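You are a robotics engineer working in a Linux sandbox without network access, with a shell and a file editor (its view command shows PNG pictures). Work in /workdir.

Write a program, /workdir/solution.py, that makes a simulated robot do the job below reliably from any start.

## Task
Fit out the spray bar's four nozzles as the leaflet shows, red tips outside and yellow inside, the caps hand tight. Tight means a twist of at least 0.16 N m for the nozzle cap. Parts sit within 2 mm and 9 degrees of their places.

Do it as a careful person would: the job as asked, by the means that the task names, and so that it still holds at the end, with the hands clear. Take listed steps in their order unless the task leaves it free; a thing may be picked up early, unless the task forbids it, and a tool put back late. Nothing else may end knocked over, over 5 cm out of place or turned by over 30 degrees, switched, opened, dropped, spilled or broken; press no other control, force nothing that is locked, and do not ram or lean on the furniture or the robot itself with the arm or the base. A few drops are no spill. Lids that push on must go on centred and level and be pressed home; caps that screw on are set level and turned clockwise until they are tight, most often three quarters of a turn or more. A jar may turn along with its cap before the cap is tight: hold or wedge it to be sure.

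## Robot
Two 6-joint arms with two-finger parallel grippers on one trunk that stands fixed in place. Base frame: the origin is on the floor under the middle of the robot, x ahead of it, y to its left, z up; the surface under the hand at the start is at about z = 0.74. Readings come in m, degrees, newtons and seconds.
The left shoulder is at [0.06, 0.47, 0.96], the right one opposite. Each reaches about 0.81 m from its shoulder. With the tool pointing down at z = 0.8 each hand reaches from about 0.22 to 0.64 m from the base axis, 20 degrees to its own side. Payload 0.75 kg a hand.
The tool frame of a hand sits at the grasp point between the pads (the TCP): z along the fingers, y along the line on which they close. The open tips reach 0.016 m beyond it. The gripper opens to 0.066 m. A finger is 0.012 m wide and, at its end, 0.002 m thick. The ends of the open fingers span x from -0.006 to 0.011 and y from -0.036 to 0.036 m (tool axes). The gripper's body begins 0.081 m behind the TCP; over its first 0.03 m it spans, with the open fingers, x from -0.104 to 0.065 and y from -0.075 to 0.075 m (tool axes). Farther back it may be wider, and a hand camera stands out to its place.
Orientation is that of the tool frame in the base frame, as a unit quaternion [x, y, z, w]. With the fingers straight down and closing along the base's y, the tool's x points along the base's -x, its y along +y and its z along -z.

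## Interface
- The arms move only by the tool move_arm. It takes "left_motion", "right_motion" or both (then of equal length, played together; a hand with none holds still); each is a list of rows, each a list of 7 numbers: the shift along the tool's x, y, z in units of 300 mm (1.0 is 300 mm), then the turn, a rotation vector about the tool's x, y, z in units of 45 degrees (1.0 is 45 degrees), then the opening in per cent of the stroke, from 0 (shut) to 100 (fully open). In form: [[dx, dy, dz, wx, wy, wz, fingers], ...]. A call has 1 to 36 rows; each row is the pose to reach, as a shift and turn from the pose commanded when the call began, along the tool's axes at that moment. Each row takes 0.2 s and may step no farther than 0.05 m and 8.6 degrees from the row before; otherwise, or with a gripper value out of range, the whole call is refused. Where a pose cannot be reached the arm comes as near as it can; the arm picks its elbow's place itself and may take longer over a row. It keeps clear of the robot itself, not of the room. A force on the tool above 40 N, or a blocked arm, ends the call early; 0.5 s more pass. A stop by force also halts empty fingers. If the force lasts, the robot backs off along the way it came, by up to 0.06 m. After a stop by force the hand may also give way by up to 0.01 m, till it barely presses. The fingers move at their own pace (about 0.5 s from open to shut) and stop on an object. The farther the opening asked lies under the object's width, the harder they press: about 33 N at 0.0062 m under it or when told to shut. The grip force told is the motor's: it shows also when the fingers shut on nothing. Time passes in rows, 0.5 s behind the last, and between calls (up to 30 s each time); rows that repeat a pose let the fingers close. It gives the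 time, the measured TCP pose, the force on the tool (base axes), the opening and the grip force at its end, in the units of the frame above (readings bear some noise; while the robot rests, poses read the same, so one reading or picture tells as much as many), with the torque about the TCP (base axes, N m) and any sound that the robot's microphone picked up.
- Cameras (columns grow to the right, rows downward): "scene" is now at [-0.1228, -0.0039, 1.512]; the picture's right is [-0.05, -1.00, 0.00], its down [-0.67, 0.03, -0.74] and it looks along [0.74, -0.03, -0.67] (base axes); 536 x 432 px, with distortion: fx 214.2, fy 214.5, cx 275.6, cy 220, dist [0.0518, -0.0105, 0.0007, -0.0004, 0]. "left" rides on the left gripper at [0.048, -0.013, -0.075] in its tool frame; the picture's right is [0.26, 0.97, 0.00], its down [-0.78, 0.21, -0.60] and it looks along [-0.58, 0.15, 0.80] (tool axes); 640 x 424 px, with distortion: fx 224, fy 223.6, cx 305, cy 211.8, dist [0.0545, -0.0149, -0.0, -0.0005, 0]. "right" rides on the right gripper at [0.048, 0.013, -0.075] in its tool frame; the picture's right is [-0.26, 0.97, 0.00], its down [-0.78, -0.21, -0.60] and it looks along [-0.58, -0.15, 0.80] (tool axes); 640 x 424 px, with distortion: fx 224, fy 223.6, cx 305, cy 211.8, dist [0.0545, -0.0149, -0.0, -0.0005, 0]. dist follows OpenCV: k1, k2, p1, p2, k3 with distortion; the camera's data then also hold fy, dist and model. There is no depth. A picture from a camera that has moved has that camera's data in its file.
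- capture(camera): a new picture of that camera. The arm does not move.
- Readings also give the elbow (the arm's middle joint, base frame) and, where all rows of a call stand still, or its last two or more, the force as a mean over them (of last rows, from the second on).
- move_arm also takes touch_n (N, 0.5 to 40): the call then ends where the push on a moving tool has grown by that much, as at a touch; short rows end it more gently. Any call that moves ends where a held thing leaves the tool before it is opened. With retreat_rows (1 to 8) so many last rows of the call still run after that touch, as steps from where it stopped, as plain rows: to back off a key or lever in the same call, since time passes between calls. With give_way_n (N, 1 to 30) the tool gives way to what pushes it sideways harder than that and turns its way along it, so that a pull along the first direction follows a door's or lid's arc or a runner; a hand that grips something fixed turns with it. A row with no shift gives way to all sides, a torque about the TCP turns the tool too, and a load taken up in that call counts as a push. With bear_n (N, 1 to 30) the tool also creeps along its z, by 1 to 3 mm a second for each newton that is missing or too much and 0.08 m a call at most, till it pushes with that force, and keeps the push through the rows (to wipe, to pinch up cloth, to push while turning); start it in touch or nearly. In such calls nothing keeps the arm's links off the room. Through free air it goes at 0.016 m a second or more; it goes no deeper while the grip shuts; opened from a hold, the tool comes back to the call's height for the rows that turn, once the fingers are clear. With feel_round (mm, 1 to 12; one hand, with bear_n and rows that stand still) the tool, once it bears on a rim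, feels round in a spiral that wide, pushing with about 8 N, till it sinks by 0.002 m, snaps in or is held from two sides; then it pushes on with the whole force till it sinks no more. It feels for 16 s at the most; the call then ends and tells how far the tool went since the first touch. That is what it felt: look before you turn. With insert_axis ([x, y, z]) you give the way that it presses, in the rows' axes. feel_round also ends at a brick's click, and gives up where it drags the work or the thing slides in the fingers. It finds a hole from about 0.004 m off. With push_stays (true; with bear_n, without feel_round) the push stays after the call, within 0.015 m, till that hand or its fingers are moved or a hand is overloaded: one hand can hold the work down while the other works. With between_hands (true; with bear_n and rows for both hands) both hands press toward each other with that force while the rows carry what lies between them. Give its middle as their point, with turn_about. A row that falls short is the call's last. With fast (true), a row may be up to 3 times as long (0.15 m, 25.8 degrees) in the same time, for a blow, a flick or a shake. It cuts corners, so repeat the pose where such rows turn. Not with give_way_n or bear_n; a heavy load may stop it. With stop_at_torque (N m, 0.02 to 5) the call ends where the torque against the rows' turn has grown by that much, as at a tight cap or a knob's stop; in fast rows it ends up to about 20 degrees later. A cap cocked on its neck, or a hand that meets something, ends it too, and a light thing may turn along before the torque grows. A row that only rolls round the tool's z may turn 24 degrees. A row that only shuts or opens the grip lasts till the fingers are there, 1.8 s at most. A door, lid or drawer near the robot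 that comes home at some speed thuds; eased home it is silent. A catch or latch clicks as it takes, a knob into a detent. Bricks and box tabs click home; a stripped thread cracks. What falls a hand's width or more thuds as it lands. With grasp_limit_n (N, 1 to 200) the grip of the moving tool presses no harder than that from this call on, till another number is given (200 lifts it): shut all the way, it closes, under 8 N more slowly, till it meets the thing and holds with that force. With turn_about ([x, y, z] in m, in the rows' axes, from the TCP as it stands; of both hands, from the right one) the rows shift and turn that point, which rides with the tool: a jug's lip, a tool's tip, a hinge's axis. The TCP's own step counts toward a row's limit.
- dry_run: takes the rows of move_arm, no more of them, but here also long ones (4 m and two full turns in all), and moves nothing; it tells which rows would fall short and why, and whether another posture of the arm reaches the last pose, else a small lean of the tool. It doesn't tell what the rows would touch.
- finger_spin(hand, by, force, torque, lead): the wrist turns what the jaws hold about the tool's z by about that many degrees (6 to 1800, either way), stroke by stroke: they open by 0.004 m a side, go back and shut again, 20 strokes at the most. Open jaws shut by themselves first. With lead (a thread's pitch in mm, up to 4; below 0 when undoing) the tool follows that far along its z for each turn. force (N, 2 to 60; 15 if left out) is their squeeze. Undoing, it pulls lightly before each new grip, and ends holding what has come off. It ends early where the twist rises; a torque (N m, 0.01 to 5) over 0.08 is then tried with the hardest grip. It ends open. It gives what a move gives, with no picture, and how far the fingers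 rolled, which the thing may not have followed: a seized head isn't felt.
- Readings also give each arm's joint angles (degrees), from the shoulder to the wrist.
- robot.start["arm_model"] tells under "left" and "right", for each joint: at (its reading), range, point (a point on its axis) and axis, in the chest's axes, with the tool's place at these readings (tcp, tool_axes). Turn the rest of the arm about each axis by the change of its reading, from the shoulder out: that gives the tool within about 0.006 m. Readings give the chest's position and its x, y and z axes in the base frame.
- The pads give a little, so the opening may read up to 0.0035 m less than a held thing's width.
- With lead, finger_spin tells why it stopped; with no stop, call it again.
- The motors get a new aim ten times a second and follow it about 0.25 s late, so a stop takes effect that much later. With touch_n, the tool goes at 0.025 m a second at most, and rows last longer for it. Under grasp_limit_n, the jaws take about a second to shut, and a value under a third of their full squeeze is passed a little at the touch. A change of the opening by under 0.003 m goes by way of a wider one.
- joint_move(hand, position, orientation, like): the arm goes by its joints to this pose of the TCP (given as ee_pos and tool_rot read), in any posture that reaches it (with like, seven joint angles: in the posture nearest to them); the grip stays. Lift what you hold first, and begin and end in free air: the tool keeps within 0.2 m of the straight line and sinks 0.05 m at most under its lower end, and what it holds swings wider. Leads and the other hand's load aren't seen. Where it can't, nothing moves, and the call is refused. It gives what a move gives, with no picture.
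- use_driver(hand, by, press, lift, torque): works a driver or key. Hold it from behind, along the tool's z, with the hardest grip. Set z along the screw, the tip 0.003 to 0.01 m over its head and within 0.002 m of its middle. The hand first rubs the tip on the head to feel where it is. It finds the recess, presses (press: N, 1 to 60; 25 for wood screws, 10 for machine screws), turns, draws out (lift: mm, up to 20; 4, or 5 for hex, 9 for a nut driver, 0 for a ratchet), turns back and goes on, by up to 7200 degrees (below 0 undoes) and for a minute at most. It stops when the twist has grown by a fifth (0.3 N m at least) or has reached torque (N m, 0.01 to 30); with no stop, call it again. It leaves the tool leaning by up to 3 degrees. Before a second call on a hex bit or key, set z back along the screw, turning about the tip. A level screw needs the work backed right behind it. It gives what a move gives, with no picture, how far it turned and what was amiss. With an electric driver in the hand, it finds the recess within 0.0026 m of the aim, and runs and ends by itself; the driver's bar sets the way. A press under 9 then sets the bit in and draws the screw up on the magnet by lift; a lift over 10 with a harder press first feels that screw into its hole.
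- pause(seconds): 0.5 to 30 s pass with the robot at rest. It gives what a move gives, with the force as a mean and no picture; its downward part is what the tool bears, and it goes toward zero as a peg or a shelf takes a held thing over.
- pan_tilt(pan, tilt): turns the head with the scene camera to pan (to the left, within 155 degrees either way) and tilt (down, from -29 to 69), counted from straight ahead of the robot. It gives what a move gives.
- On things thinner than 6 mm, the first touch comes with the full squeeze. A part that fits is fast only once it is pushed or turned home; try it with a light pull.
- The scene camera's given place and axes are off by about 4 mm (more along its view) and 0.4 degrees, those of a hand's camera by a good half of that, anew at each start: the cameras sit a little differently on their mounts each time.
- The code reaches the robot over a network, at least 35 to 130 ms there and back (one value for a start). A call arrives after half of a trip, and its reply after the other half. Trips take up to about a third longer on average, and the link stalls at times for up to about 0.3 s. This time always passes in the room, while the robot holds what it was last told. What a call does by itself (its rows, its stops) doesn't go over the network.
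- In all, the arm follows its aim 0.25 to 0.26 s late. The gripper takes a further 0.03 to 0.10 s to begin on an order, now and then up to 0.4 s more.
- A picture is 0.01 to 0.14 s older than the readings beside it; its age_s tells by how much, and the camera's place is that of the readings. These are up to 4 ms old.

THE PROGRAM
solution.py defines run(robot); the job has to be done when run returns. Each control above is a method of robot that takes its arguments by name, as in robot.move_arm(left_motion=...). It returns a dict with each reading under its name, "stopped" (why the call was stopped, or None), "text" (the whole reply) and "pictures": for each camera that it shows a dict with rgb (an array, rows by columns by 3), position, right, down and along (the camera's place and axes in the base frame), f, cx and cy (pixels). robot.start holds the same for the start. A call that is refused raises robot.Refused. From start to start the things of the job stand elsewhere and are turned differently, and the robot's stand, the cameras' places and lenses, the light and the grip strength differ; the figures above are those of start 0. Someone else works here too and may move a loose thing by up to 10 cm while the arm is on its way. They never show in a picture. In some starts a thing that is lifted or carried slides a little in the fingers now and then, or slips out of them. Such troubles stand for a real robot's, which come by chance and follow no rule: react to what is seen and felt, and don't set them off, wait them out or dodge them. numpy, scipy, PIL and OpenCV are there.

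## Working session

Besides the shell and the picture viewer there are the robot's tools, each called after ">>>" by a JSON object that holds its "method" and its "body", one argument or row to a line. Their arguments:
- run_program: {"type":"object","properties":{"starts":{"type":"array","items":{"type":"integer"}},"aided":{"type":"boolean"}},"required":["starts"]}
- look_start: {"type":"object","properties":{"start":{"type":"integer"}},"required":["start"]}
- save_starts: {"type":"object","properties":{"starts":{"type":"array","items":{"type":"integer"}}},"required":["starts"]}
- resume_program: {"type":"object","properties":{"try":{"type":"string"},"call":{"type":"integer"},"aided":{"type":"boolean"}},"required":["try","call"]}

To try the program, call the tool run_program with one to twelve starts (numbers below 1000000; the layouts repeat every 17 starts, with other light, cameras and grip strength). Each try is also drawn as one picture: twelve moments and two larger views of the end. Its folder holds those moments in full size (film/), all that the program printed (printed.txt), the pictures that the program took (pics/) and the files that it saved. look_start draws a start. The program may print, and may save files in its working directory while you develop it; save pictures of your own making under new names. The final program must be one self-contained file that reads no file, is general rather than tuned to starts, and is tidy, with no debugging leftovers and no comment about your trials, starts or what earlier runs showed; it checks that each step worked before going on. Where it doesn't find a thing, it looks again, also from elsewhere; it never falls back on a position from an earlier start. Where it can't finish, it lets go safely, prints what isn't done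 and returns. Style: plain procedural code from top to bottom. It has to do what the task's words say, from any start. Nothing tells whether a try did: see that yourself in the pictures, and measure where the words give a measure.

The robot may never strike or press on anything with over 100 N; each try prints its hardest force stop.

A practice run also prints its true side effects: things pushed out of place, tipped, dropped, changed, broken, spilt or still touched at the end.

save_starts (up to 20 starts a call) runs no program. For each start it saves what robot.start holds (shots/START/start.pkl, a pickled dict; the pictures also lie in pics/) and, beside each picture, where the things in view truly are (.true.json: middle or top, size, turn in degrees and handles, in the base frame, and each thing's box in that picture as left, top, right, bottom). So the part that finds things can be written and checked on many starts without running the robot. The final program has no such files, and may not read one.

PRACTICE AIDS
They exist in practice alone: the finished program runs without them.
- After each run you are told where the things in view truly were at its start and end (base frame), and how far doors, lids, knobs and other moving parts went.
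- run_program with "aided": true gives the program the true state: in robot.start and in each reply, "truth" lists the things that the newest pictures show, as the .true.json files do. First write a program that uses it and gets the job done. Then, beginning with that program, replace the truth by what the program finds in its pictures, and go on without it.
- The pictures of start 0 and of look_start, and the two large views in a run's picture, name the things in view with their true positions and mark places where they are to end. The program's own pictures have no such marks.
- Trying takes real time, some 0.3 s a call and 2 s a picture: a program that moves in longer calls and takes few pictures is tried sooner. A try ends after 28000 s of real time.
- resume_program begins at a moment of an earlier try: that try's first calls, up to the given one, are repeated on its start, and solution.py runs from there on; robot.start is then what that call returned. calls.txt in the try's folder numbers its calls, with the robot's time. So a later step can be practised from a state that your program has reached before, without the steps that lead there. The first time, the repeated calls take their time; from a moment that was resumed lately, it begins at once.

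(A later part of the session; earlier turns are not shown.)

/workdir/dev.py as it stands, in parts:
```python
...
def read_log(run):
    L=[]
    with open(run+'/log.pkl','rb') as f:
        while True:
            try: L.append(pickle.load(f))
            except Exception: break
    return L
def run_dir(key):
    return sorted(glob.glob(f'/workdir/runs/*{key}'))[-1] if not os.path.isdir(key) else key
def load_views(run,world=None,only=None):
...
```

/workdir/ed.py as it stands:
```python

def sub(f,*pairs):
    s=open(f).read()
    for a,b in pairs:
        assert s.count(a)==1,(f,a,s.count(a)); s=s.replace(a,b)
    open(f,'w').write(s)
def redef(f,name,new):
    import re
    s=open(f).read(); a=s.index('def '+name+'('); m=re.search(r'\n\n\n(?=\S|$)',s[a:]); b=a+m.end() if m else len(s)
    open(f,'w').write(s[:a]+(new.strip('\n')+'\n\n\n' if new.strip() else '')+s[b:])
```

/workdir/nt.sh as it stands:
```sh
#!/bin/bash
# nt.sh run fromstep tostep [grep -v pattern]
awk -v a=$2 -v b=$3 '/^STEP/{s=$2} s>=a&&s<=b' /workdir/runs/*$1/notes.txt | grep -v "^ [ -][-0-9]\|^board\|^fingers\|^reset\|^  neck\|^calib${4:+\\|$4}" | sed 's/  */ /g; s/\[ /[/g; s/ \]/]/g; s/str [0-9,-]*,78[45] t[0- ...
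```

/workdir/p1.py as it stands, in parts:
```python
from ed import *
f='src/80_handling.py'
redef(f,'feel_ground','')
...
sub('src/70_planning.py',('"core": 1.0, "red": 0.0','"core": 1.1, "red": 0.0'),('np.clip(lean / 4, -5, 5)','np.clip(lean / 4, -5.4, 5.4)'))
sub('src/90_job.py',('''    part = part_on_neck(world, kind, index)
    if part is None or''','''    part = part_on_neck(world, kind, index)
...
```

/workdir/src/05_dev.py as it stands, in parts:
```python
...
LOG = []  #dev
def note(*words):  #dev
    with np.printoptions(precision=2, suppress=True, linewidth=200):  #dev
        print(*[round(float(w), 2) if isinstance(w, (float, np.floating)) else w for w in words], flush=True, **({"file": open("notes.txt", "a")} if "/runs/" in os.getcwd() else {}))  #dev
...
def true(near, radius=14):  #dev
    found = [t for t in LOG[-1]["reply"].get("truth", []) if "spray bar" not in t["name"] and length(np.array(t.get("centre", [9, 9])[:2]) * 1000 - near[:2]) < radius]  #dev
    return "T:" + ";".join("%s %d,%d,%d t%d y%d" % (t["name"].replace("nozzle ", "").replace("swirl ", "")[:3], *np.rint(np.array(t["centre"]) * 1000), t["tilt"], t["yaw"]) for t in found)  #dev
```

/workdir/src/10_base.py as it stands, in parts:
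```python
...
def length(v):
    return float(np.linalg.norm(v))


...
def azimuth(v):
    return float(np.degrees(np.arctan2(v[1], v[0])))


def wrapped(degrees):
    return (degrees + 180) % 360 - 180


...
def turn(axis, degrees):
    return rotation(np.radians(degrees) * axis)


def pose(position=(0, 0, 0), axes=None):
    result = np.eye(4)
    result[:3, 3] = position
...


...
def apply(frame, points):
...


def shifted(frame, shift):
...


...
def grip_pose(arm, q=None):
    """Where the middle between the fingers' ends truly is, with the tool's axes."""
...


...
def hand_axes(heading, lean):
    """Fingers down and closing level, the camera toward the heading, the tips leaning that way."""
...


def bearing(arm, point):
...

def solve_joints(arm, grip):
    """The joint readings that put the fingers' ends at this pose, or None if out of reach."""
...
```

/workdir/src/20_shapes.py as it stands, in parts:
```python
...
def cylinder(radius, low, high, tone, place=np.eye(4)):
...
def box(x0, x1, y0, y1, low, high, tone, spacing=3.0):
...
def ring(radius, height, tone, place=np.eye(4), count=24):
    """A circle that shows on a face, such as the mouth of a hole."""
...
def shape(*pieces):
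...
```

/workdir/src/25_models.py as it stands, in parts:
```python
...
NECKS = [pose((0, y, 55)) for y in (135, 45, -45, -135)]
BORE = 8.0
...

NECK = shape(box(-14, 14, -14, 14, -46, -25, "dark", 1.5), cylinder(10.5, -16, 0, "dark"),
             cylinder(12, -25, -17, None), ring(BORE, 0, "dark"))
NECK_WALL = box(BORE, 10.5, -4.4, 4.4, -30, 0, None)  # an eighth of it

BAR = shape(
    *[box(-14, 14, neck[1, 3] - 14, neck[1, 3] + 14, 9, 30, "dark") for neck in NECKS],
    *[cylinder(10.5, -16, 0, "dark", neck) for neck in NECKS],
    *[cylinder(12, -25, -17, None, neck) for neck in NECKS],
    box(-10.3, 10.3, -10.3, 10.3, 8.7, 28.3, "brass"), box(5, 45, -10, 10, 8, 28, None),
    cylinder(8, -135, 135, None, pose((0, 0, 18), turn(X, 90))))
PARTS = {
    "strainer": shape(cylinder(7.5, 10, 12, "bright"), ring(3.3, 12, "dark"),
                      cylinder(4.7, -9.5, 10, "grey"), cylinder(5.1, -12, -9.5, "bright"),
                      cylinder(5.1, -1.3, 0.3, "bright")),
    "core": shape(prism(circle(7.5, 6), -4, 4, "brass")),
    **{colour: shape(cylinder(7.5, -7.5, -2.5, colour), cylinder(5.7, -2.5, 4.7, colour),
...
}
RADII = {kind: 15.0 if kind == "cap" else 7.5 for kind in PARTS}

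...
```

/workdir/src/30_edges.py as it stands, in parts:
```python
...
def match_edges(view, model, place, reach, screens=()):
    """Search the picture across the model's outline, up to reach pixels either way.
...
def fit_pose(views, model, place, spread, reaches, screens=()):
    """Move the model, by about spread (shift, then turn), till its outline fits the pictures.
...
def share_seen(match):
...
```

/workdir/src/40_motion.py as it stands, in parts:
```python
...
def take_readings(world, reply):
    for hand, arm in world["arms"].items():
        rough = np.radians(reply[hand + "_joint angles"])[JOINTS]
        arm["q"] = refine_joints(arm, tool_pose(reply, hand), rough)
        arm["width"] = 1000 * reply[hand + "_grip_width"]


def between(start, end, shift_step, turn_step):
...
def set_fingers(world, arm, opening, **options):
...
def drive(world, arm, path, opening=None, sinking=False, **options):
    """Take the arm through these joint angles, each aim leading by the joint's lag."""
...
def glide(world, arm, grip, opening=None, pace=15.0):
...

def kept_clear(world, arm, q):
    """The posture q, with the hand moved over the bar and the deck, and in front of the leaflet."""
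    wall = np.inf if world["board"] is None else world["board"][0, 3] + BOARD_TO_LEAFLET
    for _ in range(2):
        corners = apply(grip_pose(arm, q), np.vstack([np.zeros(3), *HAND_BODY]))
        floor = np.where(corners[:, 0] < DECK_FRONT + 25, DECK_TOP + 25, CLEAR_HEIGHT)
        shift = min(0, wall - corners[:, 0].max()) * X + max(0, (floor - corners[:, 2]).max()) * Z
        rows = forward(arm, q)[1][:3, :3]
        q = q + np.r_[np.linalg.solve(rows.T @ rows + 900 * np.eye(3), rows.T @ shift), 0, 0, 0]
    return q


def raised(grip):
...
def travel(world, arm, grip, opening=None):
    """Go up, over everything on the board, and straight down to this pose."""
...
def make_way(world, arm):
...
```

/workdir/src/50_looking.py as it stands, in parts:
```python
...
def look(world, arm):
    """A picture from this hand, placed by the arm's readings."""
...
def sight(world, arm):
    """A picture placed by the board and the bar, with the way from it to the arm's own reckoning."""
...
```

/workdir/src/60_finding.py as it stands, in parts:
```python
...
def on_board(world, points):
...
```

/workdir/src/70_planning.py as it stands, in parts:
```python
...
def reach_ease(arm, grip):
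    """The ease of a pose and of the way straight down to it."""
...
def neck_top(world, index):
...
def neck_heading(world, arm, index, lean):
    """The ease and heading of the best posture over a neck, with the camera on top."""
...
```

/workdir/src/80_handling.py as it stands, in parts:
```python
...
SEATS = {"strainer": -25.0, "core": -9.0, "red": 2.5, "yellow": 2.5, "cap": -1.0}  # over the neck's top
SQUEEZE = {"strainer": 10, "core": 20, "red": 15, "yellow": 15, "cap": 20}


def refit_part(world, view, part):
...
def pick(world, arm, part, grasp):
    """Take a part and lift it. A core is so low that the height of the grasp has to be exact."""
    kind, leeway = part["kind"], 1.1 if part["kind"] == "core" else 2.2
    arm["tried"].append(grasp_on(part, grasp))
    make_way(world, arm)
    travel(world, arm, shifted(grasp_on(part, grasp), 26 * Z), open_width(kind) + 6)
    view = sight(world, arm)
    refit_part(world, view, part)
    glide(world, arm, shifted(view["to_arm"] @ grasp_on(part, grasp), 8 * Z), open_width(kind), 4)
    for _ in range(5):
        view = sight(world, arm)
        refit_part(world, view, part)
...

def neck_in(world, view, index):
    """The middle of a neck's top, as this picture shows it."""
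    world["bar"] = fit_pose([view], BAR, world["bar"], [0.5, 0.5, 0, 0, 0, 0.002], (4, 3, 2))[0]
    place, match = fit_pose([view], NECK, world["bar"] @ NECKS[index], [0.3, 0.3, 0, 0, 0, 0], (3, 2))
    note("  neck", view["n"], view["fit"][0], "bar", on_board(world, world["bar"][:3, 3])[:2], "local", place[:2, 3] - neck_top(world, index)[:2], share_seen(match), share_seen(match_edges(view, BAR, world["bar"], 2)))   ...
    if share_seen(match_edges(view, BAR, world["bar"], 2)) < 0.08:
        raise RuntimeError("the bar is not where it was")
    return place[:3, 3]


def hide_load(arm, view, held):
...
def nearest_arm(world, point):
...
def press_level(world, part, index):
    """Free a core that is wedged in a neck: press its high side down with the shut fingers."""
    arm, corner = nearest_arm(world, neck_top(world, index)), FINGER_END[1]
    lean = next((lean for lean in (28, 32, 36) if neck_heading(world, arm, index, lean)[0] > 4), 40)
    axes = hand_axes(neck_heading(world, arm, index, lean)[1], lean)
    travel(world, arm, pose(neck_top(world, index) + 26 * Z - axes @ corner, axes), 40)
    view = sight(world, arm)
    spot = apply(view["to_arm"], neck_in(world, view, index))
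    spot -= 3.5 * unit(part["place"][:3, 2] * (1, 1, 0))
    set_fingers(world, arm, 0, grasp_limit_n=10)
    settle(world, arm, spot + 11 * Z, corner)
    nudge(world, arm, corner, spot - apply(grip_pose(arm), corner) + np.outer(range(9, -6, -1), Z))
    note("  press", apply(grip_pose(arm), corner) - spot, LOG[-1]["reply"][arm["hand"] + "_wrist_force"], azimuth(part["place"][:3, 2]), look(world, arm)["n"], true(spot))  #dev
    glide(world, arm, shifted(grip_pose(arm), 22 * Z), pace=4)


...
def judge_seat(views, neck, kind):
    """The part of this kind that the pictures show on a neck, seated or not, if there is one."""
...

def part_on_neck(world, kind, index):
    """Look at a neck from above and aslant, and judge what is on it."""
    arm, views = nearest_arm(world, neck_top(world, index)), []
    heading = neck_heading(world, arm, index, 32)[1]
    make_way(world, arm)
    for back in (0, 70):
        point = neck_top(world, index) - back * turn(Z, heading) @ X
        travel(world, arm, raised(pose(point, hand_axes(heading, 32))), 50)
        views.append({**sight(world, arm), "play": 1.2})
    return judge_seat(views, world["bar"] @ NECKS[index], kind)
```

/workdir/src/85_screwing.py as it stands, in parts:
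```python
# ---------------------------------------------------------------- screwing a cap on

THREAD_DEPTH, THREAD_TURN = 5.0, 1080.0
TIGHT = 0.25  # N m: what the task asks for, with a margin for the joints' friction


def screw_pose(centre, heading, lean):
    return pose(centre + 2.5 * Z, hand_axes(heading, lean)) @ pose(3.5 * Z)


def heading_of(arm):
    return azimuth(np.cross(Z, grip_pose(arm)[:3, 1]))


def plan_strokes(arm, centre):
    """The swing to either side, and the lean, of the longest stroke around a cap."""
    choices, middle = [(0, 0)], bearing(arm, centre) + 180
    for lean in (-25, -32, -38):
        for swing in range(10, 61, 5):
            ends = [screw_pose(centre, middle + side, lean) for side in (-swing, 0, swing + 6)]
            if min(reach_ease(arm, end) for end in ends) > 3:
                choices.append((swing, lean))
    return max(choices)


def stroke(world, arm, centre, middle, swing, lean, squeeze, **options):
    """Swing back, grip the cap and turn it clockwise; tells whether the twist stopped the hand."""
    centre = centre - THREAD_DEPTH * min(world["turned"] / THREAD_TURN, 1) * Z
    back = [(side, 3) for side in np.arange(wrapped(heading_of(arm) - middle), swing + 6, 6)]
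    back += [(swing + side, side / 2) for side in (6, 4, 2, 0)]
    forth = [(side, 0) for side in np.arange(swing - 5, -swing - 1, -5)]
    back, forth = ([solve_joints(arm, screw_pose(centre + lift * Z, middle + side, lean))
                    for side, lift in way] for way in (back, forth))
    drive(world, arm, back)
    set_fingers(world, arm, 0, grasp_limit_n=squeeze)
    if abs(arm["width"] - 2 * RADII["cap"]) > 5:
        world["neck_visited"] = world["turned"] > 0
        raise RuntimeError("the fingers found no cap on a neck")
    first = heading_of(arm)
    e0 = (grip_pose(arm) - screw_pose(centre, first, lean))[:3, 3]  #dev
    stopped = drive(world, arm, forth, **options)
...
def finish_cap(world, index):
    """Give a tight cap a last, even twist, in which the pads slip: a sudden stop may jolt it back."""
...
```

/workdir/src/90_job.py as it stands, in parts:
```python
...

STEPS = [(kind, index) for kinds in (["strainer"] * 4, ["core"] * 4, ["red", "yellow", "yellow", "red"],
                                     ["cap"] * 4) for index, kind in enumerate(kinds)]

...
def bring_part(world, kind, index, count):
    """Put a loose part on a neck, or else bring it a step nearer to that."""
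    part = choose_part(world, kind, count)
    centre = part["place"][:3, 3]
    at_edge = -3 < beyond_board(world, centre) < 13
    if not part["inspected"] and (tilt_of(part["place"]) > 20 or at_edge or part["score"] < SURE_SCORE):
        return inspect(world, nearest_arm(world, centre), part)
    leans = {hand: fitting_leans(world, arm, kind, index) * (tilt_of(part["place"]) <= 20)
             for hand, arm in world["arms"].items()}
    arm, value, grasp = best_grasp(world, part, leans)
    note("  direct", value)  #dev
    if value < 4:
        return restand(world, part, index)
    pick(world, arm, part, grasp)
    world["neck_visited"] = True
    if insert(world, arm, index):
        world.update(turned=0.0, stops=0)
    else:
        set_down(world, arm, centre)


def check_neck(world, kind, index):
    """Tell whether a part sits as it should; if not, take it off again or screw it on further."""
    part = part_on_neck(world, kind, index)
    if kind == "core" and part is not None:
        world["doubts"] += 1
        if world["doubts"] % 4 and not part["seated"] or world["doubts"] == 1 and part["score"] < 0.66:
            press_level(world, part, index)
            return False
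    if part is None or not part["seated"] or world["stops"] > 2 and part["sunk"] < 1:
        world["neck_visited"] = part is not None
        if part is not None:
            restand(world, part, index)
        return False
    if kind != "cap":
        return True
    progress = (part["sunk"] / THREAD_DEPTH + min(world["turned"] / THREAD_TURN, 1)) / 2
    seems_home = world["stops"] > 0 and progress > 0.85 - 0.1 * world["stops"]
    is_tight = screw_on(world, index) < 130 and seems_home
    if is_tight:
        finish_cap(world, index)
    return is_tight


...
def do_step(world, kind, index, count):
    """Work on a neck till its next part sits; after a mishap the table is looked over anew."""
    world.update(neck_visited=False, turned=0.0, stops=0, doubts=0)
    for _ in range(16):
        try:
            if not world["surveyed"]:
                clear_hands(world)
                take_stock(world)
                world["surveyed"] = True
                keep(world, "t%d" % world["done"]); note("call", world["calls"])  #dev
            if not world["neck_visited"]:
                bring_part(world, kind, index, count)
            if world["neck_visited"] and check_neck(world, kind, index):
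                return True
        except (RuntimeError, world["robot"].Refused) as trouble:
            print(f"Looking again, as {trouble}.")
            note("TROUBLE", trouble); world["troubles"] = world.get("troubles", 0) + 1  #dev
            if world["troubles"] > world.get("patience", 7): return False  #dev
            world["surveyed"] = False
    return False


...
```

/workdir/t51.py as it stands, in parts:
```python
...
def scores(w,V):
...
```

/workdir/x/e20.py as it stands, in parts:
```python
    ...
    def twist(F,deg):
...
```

```bash
cd /workdir && cat > t52.py <<'E'
import sys; a=sys.argv[1:]; 
exec(open('t51.py').read().split('R=[]')[0])
for key,pk,ns in (('038_start247','s14',[174,175,176,177,212]),('038_start228','s4',[69,70,71,72,73,74]),('038_start257','s14',[187,188,189,190,191]),('034_start69','s14',range(193,205)),('034_start73','s14',range(178,188)),('034_start76','s13',range(154,162))):
    run=run_dir(key); w=pickle.load(open(f'{run}/{pk}.pkl','rb'))
    txt=open(run+'/notes.txt').read()
    for v in load_views(run,w,list(ns)):
        s=scores(w,[v]); n=len(match_edges(v,BAR,w['bar'],3)['offset'])
        if n>100: print(key[-3:],v['n'],n,'ON NECK' if 'on neck %d '%v['n'] in txt or 'on neck %d '%(v['n']-1) in txt else '',s[:,0],s[:,0]+s[:,1])
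run=run_dir('038_start237'); w=pickle.load(open(f'{run}/s15.pkl','rb')); print([len(match_edges(v,BAR,w['bar'],2)['offset']) for v in load_views(run,w,[276,310,311])])
E
(python3 t51.py 038_start228 038_start205 038_start250 038_start236 038_start257 & python3 t52.py; wait); python3 - <<'E'
import pickle,glob,numpy as np
np.set_printoptions(precision=2,suppress=True,linewidth=170)
R=sum([pickle.load(open(f,'rb')) for f in glob.glob('/workdir/ds/tilt_*228.pkl')],[]); print(len(R))
for name,f in (('bar',lambda s:s[:,0]),('bar+cap',lambda s:s[:,0]+s[:,1])):
    print(name,'level share pct',np.percentile([f(r[4])[0] for r in R],[0,2,10,50]))
    for r in sorted(R,key=lambda r:f(r[4])[0]-f(r[4])[1:].max())[:5]: print('  ',r[:3],np.array(r[3]),f(r[4]))
E
```

```text
247 174 140  [0.2  0.11 0.23] [0.39 0.26 0.4 ]
247 177 178  [0.16 0.06 0.18] [0.24 0.19 0.63]
228 69 144 ON NECK [0.22 0.18 0.14] [0.44 0.4  0.32]
228 73 118  [0.22 0.16 0.12] [0.47 0.36 0.35]
228 74 110  [0.2  0.17 0.14] [0.47 0.38 0.33]
257 187 118  [0.24 0.14 0.15] [0.45 0.25 0.32]
257 190 146  [0.18 0.14 0.25] [0.26 0.27 0.64]
257 191 141  [0.14 0.11 0.22] [0.24 0.24 0.55]
t69 193 123  [0.24 0.11 0.19] [0.44 0.25 0.33]
t69 194 241  [0.41 0.3  0.35] [0.48 0.4  0.67]
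t69 198 104  [0.32 0.21 0.14] [0.46 0.37 0.14]
t69 203 160  [0.11 0.09 0.2 ] [0.21 0.17 0.57]
t73 178 111  [0.28 0.19 0.28] [0.45 0.34 0.59]
t73 179 162  [0.35 0.25 0.43] [0.42 0.4  0.55]
t76 155 296  [0.35 0.27 0.36] [0.4  0.36 0.61]
t76 156 110  [0.23 0.11 0.26] [0.33 0.17 0.33]
t76 159 127  [0.32 0.23 0.3 ] [0.36 0.23 0.3 ]
[42, 120, 100]
115
bar level share pct [0.09 0.15 0.26 0.43]
   ('038_start228', 4, 69) [-7 -7] [0.19 0.24 0.09]
   ('038_start257', 15, 250) [0 0] [0.09 0.13 0.07]
   ('038_start257', 15, 215) [0 0] [0.1 0.1 0.1]
   ('038_start236', 12, 185) [0 0] [0.23 0.08 0.21]
   ('038_start257', 15, 211) [0 0] [0.14 0.08 0.1 ]
bar+cap level share pct [0.3  0.42 0.56 0.69]
   ('038_start228', 4, 69) [-7 -7] [0.41 0.43 0.26]
   ('038_start257', 15, 250) [0 0] [0.3  0.31 0.17]
   ('038_start236', 12, 185) [0 0] [0.48 0.22 0.37]
   ('038_start257', 15, 215) [0 0] [0.4  0.28 0.21]
   ('038_start257', 11, 147) [0 0] [0.56 0.42 0.35]
```

```bash
cd /workdir && cat > t53.py <<'E'
from dev import *
import re
from multiprocessing import Pool
def tipped(t): return pose(14*np.sign(t)*X)@pose(axes=turn(Y,t))@pose(-14*np.sign(t)*X)
TOP=shape(cylinder(10.5,-16,0,"dark"),cylinder(12,-25,-17,None),ring(BORE,0,"dark"))
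def feats(w,V):
    F=np.zeros((3,4,5,2))
    for a,t in enumerate((0,-7,7)):
        for b,n in enumerate(NECKS):
            for c,(m,z) in enumerate(((NECK,0),(TOP,0),(PARTS['cap'],-4.5),(PARTS['red' if b in (0,3) else 'yellow'],2.5),(PARTS['core'],-9))):
                mt=fit_pose(V,m,w['bar']@tipped(t)@n@pose(z*Z),[.5,.5,1.0*(c==2),0,0,.2*(c==4)],(3,2))[1]; F[a,b,c]=share_seen(mt),len(mt['offset'])
    return F
def go(job):
    key,pk,ns=job; run=run_dir(key); R=[]
    if ns:
        w=pickle.load(open(f'{run}/{pk}.pkl','rb'))
        for v in load_views(run,w,list(ns)):
            if len(match_edges(v,BAR,w['bar'],3)['offset'])>100: R.append((key,-1,v['n'],[-7 if '228' in key else 7],feats(w,[v])))
        return R
    L={e['n']:e for e in read_log(run) if e['kind']=='look'}; step=0; todo=[]
    for l in open(run+'/notes.txt'):
        if l.startswith('STEP'): step=int(l.split()[1])
        m=re.match(r'  (?:on neck|tilt) (\d+)',l)
        if m and (step,int(m[1])) not in todo: todo.append((step,int(m[1])))
    for step,n in todo:
        w=pickle.load(open(f'{run}/s{max(step,1)}.pkl','rb')); V=load_views(run,w,[n,n+1])
        T=[int(t['tilt']*np.sign(t['centre'][2]<.783 and 1 or -1)) for k in (n,n+1) for t in L[k]['reply']['truth'] if 'bar pipe' in t['name']]
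        R.append((key,step,n,T,feats(w,V)))
    return R
if __name__=='__main__':
    jobs=[(k,None,None) for k in sys.argv[2:]]
    if sys.argv[1]=='a': jobs+=[('038_start247','s14',[174,175,176,177,212]),('038_start228','s4',[71,72,73,74]),('038_start257','s14',[187,188,189,190,191]),('034_start69','s14',range(193,205)),('034_start73','s14',range(178,188)),('034_start76','s13',range(154,162))]
    pickle.dump(sum(Pool(2).map(go,jobs,1),[]),open('ds/tf_%s.pkl'%sys.argv[1],'wb'))
E
cat > t54.py <<'E'
import pickle,glob,numpy as np
np.set_printoptions(precision=2,suppress=True,linewidth=170)
R=sum([pickle.load(open(f,'rb')) for f in glob.glob('/workdir/ds/tf_*.pkl')],[]); print(len(R))
for name,cols in (('neck+cap',[0,2]),('top+cap',[1,2]),('top+cap+tip',[1,2,3]),('neck+cap+tip',[0,2,3])):
  for mode in ('sum','sq'):
    f=(lambda F:(F[:,:,cols,0]**(1+(mode=='sq'))*F[:,:,cols,1]).sum((1,2))/F[:,:,cols,1].sum((1,2)))
    neg=[(f(r[4])[1:].max()/f(r[4])[0],r[0][-3:],r[1]) for r in R if not r[3] or abs(r[3][0])<4]
    pos=[f(r[4])[1 if r[3][0]<0 else 2]/f(r[4])[0] for r in R if r[3] and abs(r[3][0])>=4 and r[1]>=0]
    one=[f(r[4])[1 if r[3][0]<0 else 2]/f(r[4])[0] for r in R if r[1]<0]
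    print(name,mode,'neg',['%.2f %s/%d'%n for n in sorted(neg)[-4:]],'pos',np.sort(pos)[:14],'single',np.sort(one)[:10])
E
time python3 t53.py a 038_start{228,205,250,236,257,237,234,225,239,247} && python3 t54.py
```

```text
236
neck+cap sum neg ['0.80 225/7', '0.81 236/11', '0.85 225/11', '0.88 247/11'] pos [0.88] single [0.47 0.66 0.91 0.93 1.03 1.1  1.2  1.22 1.33 1.33]
neck+cap sq neg ['0.60 257/11', '0.64 225/7', '0.70 247/11', '0.72 225/11'] pos [0.77] single [0.24 0.38 0.75 0.96 1.04 1.05 1.43 1.72 1.93 2.29]
top+cap sum neg ['0.98 234/11', '0.99 247/11', '1.01 205/11', '1.12 236/11'] pos [1.42] single [1.44 1.49 1.53 1.64 1.65 1.73 1.83 1.93 2.1  2.14]
top+cap sq neg ['1.02 234/11', '1.06 205/11', '1.20 247/11', '1.31 236/11'] pos [2.13] single [2.55 2.75 2.86 3.71 3.93 4.04 4.08 4.48 4.82 5.09]
top+cap+tip sum neg ['0.82 205/7', '0.84 236/3', '0.85 247/3', '0.92 234/3'] pos [1.42] single [1.44 1.54 1.61 1.62 1.77 1.89 1.89 1.98 2.07 2.59]
top+cap+tip sq neg ['0.71 247/3', '0.72 228/2', '0.72 250/3', '0.85 234/3'] pos [2.06] single [2.52 2.82 3.07 3.73 3.86 3.9  4.07 4.33 4.52 6.85]
neck+cap+tip sum neg ['0.76 237/7', '0.76 236/7', '0.78 236/3', '0.80 225/7'] pos [0.93] single [0.47 0.66 0.96 1.02 1.16 1.29 1.33 1.33 1.36 1.36]
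neck+cap+tip sq neg ['0.53 257/3', '0.53 236/3', '0.53 228/3', '0.63 225/7'] pos [0.81] single [0.24 0.38 0.88 0.98 1.17 1.26 1.58 1.74 2.17 2.44]
real	0m48.512s
user	1m34.030s
sys	0m0.685s
/workdir/t54.py:6: RuntimeWarning: invalid value encountered in divide
  f=(lambda F:(F[:,:,cols,0]**(1+(mode=='sq'))*F[:,:,cols,1]).sum((1,2))/F[:,:,cols,1].sum((1,2)))
/workdir/t54.py:9: RuntimeWarning: invalid value encountered in scalar divide
  one=[f(r[4])[1 if r[3][0]<0 else 2]/f(r[4])[0] for r in R if r[1]<0]
```

```bash
cd /workdir && ./nt.sh 038_start237 8 11 "   top\|in hand\|down\|open\|on neck" | sed -n '12,24p;38,50p' | cut -c1-130; python3 - <<'E'
import pickle
f=open('runs/038_start237/log.pkl','rb'); on=0
while True:
    try: e=pickle.load(f)
    except EOFError: break
    if e.get('n')==114: on=7
    if on:
        on-=1; r=e['reply']; print(e['call'],e['kind'],e.get('options'),r.get('time'),r.get('left_wrist_force'),r.get('left_grip_width'),r.get('left_ee_pos'))
E
grep -h "pick" runs/03[489]_*/notes.txt | grep "red\|yellow" | sed 's/.*err \[//; s/\].*//' | awk '{print int($3*2+100.5)/2-50}' | sort -n | uniq -c
```

```text
 closed 0.0
TROUBLE the fingers missed a red
parts red 0.8 t0 red 0.7 t0 red 0.4 t148 blu 0.8 t0 blu 0.7 t0el 0.8 t0el 0.8 t0 cap 0.7 t0 cap 0.6 t0 cap 0.7 t0 cap 0.7 t0 cap 0
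call 420
 direct 12.0
 refit 143 0.8 [-0.3 0.1 -0.0]
 refit 144 0.8 [0.0 -0.0 -0.]
 pick left red [330 32 0] err [-0.2 -1.2 0.] 2 T:red 443,-14,761 t0
 closed 9.9
STEP 9 yellow 1 call 446 time 819.7
 direct 11.31
 refit 151 0.8 [-0.0 -0.6 -0.0]
 refit 152 0.8 [0.1 0.1 -0.]
parts red 0.7 t0 blu 0.8 t0 blu 0.7 t0 cor 0.4 t46 cap 0.7 t0 cap 0.7 t0 cap 0.7 t0 cap 0.7 t0 cap 0.4 t141
call 572
 direct 12.0
 refit 201 0.8 [0.2 0.2 -0.1]
 refit 202 0.8 [0.0 0.1 0.]
 pick right red [240 32 0] err [0.2 -1.2 0.0] 2 T:red 514,-417,748 t0
 closed 9.7
351 look None None None None None
352 move {} 633.0 [-2.9, 2.6, 2.9] 0.0279 [0.4187, -0.0141, 0.7791]
353 move {} 633.7 [-0.7, 1.3, 2.2] 0.0279 [0.4191, -0.0149, 0.7781]
354 move {} 634.5 [-3.0, 5.1, 1.2] 0.0279 [0.4179, -0.0145, 0.7748]
355 move {'grasp_limit_n': 15} 636.3 [-1.1, 2.0, 1.8] 0.0 [0.418, -0.0142, 0.7746]
356 move {} 637.2 [-1.5, 2.2, 0.4] 0.012 [0.4181, -0.0142, 0.7745]
357 move {} 645.0 [5.3, -0.8, -0.2] 0.012 [0.3995, 0.4353, 0.9727]
      1 -2
      2 -1.5
     28 -1
     43 -0.5
     30 0
     14 0.5
      6 1
      3 1.5
      3 2
      2 2.5
```

```bash
cd /workdir && cp -r src old/src_038 && python3 - <<'E'
from ed import *
sub('src/25_models.py',
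('''NECK = shape(box(-14, 14, -14, 14, -46, -25, "dark", 1.5), cylinder(10.5, -16, 0, "dark"),
             cylinder(12, -25, -17, None), ring(BORE, 0, "dark"))
''','''NECK_PIECES = cylinder(10.5, -16, 0, "dark"), cylinder(12, -25, -17, None), ring(BORE, 0, "dark")
NECK = shape(*NECK_PIECES)
NOZZLE_BODY = shape(*NECK_PIECES, box(-14, 14, -14, 14, -46, -25, "dark", 1.5))
'''),
('''RADII = {kind''','''TIPS = ["red", "yellow", "yellow", "red"]
RADII = {kind'''))
sub('src/40_motion.py',
('''        arm["width"] = 1000 * reply[hand + "_grip_width"]
''','''        arm["width"] = 1000 * reply[hand + "_grip_width"]
        arm["twist"] = reply[hand + "_ft_torque"][2]
'''))
sub('src/80_handling.py',
('''SQUEEZE = {"strainer": 10, "core": 20, "red": 15, "yellow": 15, "cap": 20}
''','''SQUEEZE = {"strainer": 10, "core": 20, "red": 15, "yellow": 15, "cap": 20}
LEEWAY = {"strainer": 2.2, "core": 1.1, "red": 1.5, "yellow": 1.5, "cap": 2.2}  # of a grasp
'''),
('''    """Take a part and lift it. A core is so low that the height of the grasp has to be exact."""
    kind, leeway = part["kind"], 1.1 if part["kind"] == "core" else 2.2
''','''    """Take a part and lift it."""
    kind, leeway = part["kind"], LEEWAY[part["kind"]]
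'''))
redef('src/80_handling.py','neck_in','''
def neck_in(world, view, index):
    """The middle of a neck's top, as this picture shows it."""
    world["bar"], match = fit_pose([view], BAR, world["bar"], [0.5, 0.5, 0, 0, 0, 0.002], (4, 3, 2))
    note("  neck", view["n"], view["fit"][0], "bar", on_board(world, world["bar"][:3, 3])[:2], len(match["offset"]), share_seen(match))  #dev
    if len(match["offset"]) > 70 and share_seen(match) < 0.06:
        raise RuntimeError("the bar is not where it was")
    neck = world["bar"] @ NECKS[index]
    return fit_pose([view], NOZZLE_BODY, neck, [0.3, 0.3, 0, 0, 0, 0], (3, 2))[0][:3, 3]
''')
redef('src/80_handling.py','part_on_neck','''
def views_of_neck(world, index):
    """Pictures of a neck from above and aslant."""
    arm, views = nearest_arm(world, neck_top(world, index)), []
    heading = neck_heading(world, arm, index, 32)[1]
    make_way(world, arm)
    for back in (0, 70):
        point = neck_top(world, index) - back * turn(Z, heading) @ X
        travel(world, arm, raised(pose(point, hand_axes(heading, 32))), 50)
        views.append({**sight(world, arm), "play": 1.2})
    return views


def bar_tilt(world, views):
    """The way along x in which the bar is tipped and jammed in its frame, or 0 if it is upright."""
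    scores = dict.fromkeys((0, -1, 1), 0.0)
    for way, (neck, tip) in product(scores, zip(NECKS, TIPS)):
        neck = world["bar"] @ pose(14 * way * X, turn(Y, 7 * way)) @ pose(-14 * way * X) @ neck
        for model, height in ((NECK, 0), (PARTS[tip], SEATS[tip]), (PARTS["cap"], -4.5)):
            match = fit_pose(views, model, neck @ pose(height * Z), [0.5] * 3 + [0] * 3, (3, 2))[1]
            scores[way] += share_seen(match) ** 2 * len(match["offset"]) * (0.75 if way else 1)
    note("  tilt", views[0]["n"], np.array(list(scores.values())), [(t["tilt"], t["centre"][2]) for e in LOG[-3:] if e["kind"] == "look" for t in e["reply"].get("truth", []) if "bar pipe" in t["name"]])  #dev
    return max(scores, key=scores.get)
''')
open('src/85_screwing.py','w').write('''# ---------------------------------------------------------------- screwing a cap on

THREAD_DEPTH, THREAD_TURN = 5.0, 1080.0
TIGHT = 0.27  # N m: what the task asks for, with a margin for the joints' friction


def screw_pose(centre, heading, lean):
    return pose(centre + 2.5 * Z, hand_axes(heading, lean)) @ pose(3.5 * Z)


def heading_of(arm):
    return azimuth(np.cross(Z, grip_pose(arm)[:3, 1]))


def plan_strokes(arm, centre):
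    """The swing to either side, and the lean, of the longest stroke around a cap."""
    choices, middle = [(0, 0)], bearing(arm, centre) + 180
    for lean in (-25, -32, -38):
        for swing in range(10, 61, 5):
            ends = [screw_pose(centre, middle + side, lean) for side in (-swing, 0, swing + 6)]
            if min(reach_ease(arm, end) for end in ends) > 3:
                choices.append((swing, lean))
    return max(choices)


def reach_around(world, index, shift=0.0):
    """Bring the open hand that can swing farthest around a neck; gives the arm and its strokes."""
    top = neck_top(world, index)
    arm = max(world["arms"].values(),
              key=lambda arm: (plan_strokes(arm, top), arm is nearest_arm(world, top)))
    (swing, lean), middle = plan_strokes(arm, top), bearing(arm, top) + 180
    make_way(world, arm)
    travel(world, arm, screw_pose(top + 21 * Z, middle + swing + 6, lean), 50)
    view = sight(world, arm)
    centre = apply(view["to_arm"], neck_in(world, view, index)) + SEATS["cap"] * Z + shift
    glide(world, arm, screw_pose(centre + 3 * Z, middle + swing + 6, lean), 46, pace=5)
    return arm, (centre, middle, swing, lean)


def grip_cap(world, arm, centre, middle, swing, lean, squeeze):
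    """Swing the open hand back and grip the cap; gives the postures of a clockwise stroke.

    The leaning hand swings around the cap's axis, and follows the cap down its thread.
    """
    centre = centre - THREAD_DEPTH * min(world["turned"] / THREAD_TURN, 1) * Z
    back = [(side, 3) for side in np.arange(wrapped(heading_of(arm) - middle), swing + 6, 6)]
    back += [(swing + side, side / 2) for side in (6, 4, 2, 0)]
    forth = [(side, 0) for side in np.arange(swing - 5, -swing - 1, -5)]
    back, forth = ([solve_joints(arm, screw_pose(centre + lift * Z, middle + side, lean))
                    for side, lift in way] for way in (back, forth))
    drive(world, arm, back)
    set_fingers(world, arm, 0, grasp_limit_n=squeeze)
    if abs(arm["width"] - 2 * RADII["cap"]) > 5:
        world["neck_visited"] = world["turned"] > 0
        raise RuntimeError("the fingers found no cap on a neck")
    return forth


def screw_on(world, index):
    """Run a cap down its thread, stroke by stroke, till the twist rises."""
    arm, strokes = reach_around(world, index)
    most, stopped = world["turned"] + 1.3 * THREAD_TURN, False
    while not stopped and world["turned"] < most:
        stroke = grip_cap(world, arm, *strokes, 25)
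        first = heading_of(arm)
        stopped = drive(world, arm, stroke, stop_at_torque=0.2) or arm["twist"] > TIGHT
        world["turned"] += max(5, wrapped(first - heading_of(arm)))
        reply = LOG[-1]["reply"]; note("   stroke", arm["hand"], *strokes[2:], round(world["turned"]), "[]", (grip_pose(arm) - screw_pose(strokes[0], heading_of(arm), strokes[3]))[:3, 3], arm["width"], arm["twist"], reply[arm["hand"] + "_wrist_force"], reply[arm["hand"] + "_grasp_force"])  #dev
        set_fingers(world, arm, 46)
    world["stops"] += stopped
    note("   stopped", look(world, arm)["n"], true(strokes[0]))  #dev
    lift_off(world, arm)


def tighten(world, index):
    """Turn a cap on in small steps, with the hardest grip; tells whether it holds the twist.

    The hand lets go while it still twists, since the least turn back may loosen the cap.
    """
    arm, strokes = reach_around(world, index)
    firm_steps = 0
    seen = []  #dev
    for posture in grip_cap(world, arm, *strokes, 200):
        drive(world, arm, [posture])
        firm_steps += arm["twist"] > TIGHT
        seen.append("%d/%.0f" % (100 * arm["twist"], length((grip_pose(arm) - screw_pose(strokes[0], heading_of(arm), strokes[3]))[:2, 3])))  #dev
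        if firm_steps == 2:
            break
    note("   tighten", arm["hand"], *strokes[2:], LOG[-1]["reply"][arm["hand"] + "_grasp_force"], *seen)  #dev
    set_fingers(world, arm, 46)
    note("   finished", look(world, arm)["n"], true(strokes[0]))  #dev
    lift_off(world, arm)
    return firm_steps == 2


def right_bar(world, index, way):
    """Grip a neck of the bar that is tipped this way, and draw it a little past upright."""
    arm, (centre, middle, _, lean) = reach_around(world, index, 6 * way * X - THREAD_DEPTH * Z)
    glide(world, arm, screw_pose(centre, middle, lean))
    set_fingers(world, arm, 0, grasp_limit_n=25)
    for back in (9, 6):
        glide(world, arm, screw_pose(centre - back * way * X - 2 * Z, middle, lean), pace=1.5)
        note("   right", way, (grip_pose(arm) - screw_pose(centre, middle, lean))[:3, 3], arm["width"], LOG[-1]["reply"][arm["hand"] + "_wrist_force"], look(world, arm)["n"], true(centre))  #dev
    set_fingers(world, arm, 46)
    lift_off(world, arm)


''')
sub('src/40_motion.py',('''def kept_clear(''','''def lift_off(world, arm):
    glide(world, arm, shifted(grip_pose(arm), 22 * Z), pace=4.5)


def kept_clear('''))
sub('src/80_handling.py',('''    glide(world, arm, shifted(grip_pose(arm), 22 * Z), pace=4)
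''','''    lift_off(world, arm)
'''))
sub('src/90_job.py',
('''STEPS = [(kind, index) for kinds in (["strainer"] * 4, ["core"] * 4, ["red", "yellow", "yellow", "red"],
                                     ["cap"] * 4) for index, kind in enumerate(kinds)]''',
'''STEPS = [(kind, index) for kinds in (["strainer"] * 4, ["core"] * 4, TIPS, ["cap"] * 4)
         for index, kind in enumerate(kinds)]'''),
('''    part = part_on_neck(world, kind, index)
''','''    views = views_of_neck(world, index)
    if way := bar_tilt(world, views):
        world["tight"] = False
        right_bar(world, index, way)
        return False
    part = judge_seat(views, world["bar"] @ NECKS[index], kind)
'''),
('''    if kind != "cap":
        return True
''','''    if kind != "cap" or world["tight"]:
        return True
'''),
('''    seems_home = world["stops"] > 0 and progress > 0.85 - 0.1 * world["stops"]
    is_tight = screw_on(world, index) < 130 and seems_home
    if is_tight:
        finish_cap(world, index)
    return is_tight
''','''    seems_home = world["stops"] > 0 and progress > 0.85 - 0.1 * world["stops"]
    world["tight"] = seems_home and tighten(world, index)
    if not world["tight"]:
        screw_on(world, index)
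    return False
'''),
('world.update(turned=0.0, stops=0)','world.update(turned=0.0, stops=0, tight=False)'),
('turned=0.0, stops=0, doubts=0)\n    for _ in range(16)','turned=0.0, stops=0, tight=False, doubts=0)\n    for _ in range(20)'))
E
grep -n "NECK\b" src/*.py | cut -c1-120; cat > x/e22.py <<'E'
EXTRA={"patience":6}
_do_step=do_step
def tip_bar(world,index,way,far):
    arm,(centre,middle,_,lean)=reach_around(world,index,-THREAD_DEPTH*Z)
    glide(world,arm,screw_pose(centre,middle,lean)); set_fingers(world,arm,0,grasp_limit_n=25)
    glide(world,arm,screw_pose(centre+far*way*X+2*Z,middle,lean),pace=1.5)
    note('  FAULT',way,far,LOG[-1]['reply'][arm['hand']+'_wrist_force'])
    set_fingers(world,arm,46); lift_off(world,arm)
_check=check_neck
def check_neck(world,kind,index):
    rng=np.random.default_rng(int(world['board'][1,3]*1000)%100000+world['calls'])
    if 'faults' not in world: world['faults']=set(rng.choice(16,6,replace=False).tolist()); world['again']={12:2,13:2,14:2,15:2}
    if world['done'] in world['faults'] and (kind!='cap' or world['stops']):
        world['faults'].remove(world['done']); tip_bar(world,index,int(rng.choice([-1,1])),rng.uniform(9,15))
    if world['tight'] and world['again'][world['done']]:
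        world['again'][world['done']]-=1; world['tight']=False
    return _check(world,kind,index)
E
./build.sh x/e22.py
```

```text
src/25_models.py:24:NECK = shape(*NECK_PIECES)
src/80_handling.py:259:        for model, height in ((NECK, 0), (PARTS[tip], SEATS[tip]), (PARTS["cap"], -4.5)):
```

```bash
cd /workdir && ls && cat x/e22.py && wc -l src/*.py && tail -30 solution.py
```

```text
build.sh
dev.py
ds
ed.py
geo1.py
geo2.py
geo3.py
geo_fit.pkl
geo_views.pkl
kin.py
list.py
mont.py
no.sh
nt.sh
old
p1.py
pics
recal.py
runs
shots
solution.py
src
start0
t1.py
t10.py
t11.py
t12.py
t13.py
t14.py
t15.py
t16.py
t17.py
t18.py
t19.py
t2.py
t20.py
t21.py
t22.py
t23.py
t24.py
t25.py
t26.py
t27.py
t28.py
t29.py
t3.py
t30.py
t31.py
t32.py
t33.py
t34.py
t35.py
t36.py
t37.py
t38.py
t39.py
t4.py
t40.py
t41.py
t42.py
t43.py
t44.py
t45.py
t46.py
t47.py
t48.py
t49.py
t5.py
t50.py
t51.py
t52.py
t53.py
t54.py
t6.py
t7.py
t8.py
t9.py
tips.py
v
x
EXTRA={"patience":6}
_do_step=do_step
def tip_bar(world,index,way,far):
    arm,(centre,middle,_,lean)=reach_around(world,index,-THREAD_DEPTH*Z)
    glide(world,arm,screw_pose(centre,middle,lean)); set_fingers(world,arm,0,grasp_limit_n=25)
    glide(world,arm,screw_pose(centre+far*way*X+2*Z,middle,lean),pace=1.5)
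    note('  FAULT',way,far,LOG[-1]['reply'][arm['hand']+'_wrist_force'])
    set_fingers(world,arm,46); lift_off(world,arm)
_check=check_neck
def check_neck(world,kind,index):
    rng=np.random.default_rng(int(world['board'][1,3]*1000)%100000+world['calls'])
    if 'faults' not in world: world['faults']=set(rng.choice(16,6,replace=False).tolist()); world['again']={12:2,13:2,14:2,15:2}
    if world['done'] in world['faults'] and (kind!='cap' or world['stops']):
        world['faults'].remove(world['done']); tip_bar(world,index,int(rng.choice([-1,1])),rng.uniform(9,15))
    if world['tight'] and world['again'][world['done']]:
        world['again'][world['done']]-=1; world['tight']=False
    return _check(world,kind,index)
   19 src/05_dev.py
  188 src/10_base.py
  100 src/20_shapes.py
   74 src/25_models.py
  147 src/30_edges.py
  180 src/40_motion.py
  164 src/50_looking.py
  188 src/60_finding.py
  167 src/70_planning.py
  265 src/80_handling.py
  107 src/85_screwing.py
  162 src/90_job.py
 1761 total
def run(robot):
    world = {"robot": robot, "arms": {hand: make_arm(robot.start, hand) for hand in HANDS},
             "board": None, "parts": [], "surveyed": False, "done": 0}
    world["calls"] = 0  #dev
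    world.update(globals().get("EXTRA", {}))  #dev
    work(world)
    withdraw(world)
    for kind, index in STEPS[world["done"]:]:
        print(f"Not done: the {kind} of nozzle {index + 1} from the left.")
    if world["done"] == len(STEPS):
        print("All four nozzles are fitted out, and their caps are tight.")


EXTRA={"patience":6}
_do_step=do_step
def tip_bar(world,index,way,far):
    arm,(centre,middle,_,lean)=reach_around(world,index,-THREAD_DEPTH*Z)
    glide(world,arm,screw_pose(centre,middle,lean)); set_fingers(world,arm,0,grasp_limit_n=25)
    glide(world,arm,screw_pose(centre+far*way*X+2*Z,middle,lean),pace=1.5)
    note('  FAULT',way,far,LOG[-1]['reply'][arm['hand']+'_wrist_force'])
    set_fingers(world,arm,46); lift_off(world,arm)
_check=check_neck
def check_neck(world,kind,index):
    rng=np.random.default_rng(int(world['board'][1,3]*1000)%100000+world['calls'])
    if 'faults' not in world: world['faults']=set(rng.choice(16,6,replace=False).tolist()); world['again']={12:2,13:2,14:2,15:2}
    if world['done'] in world['faults'] and (kind!='cap' or world['stops']):
        world['faults'].remove(world['done']); tip_bar(world,index,int(rng.choice([-1,1])),rng.uniform(9,15))
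    if world['tight'] and world['again'][world['done']]:
        world['again'][world['done']]-=1; world['tight']=False
    return _check(world,kind,index)
```

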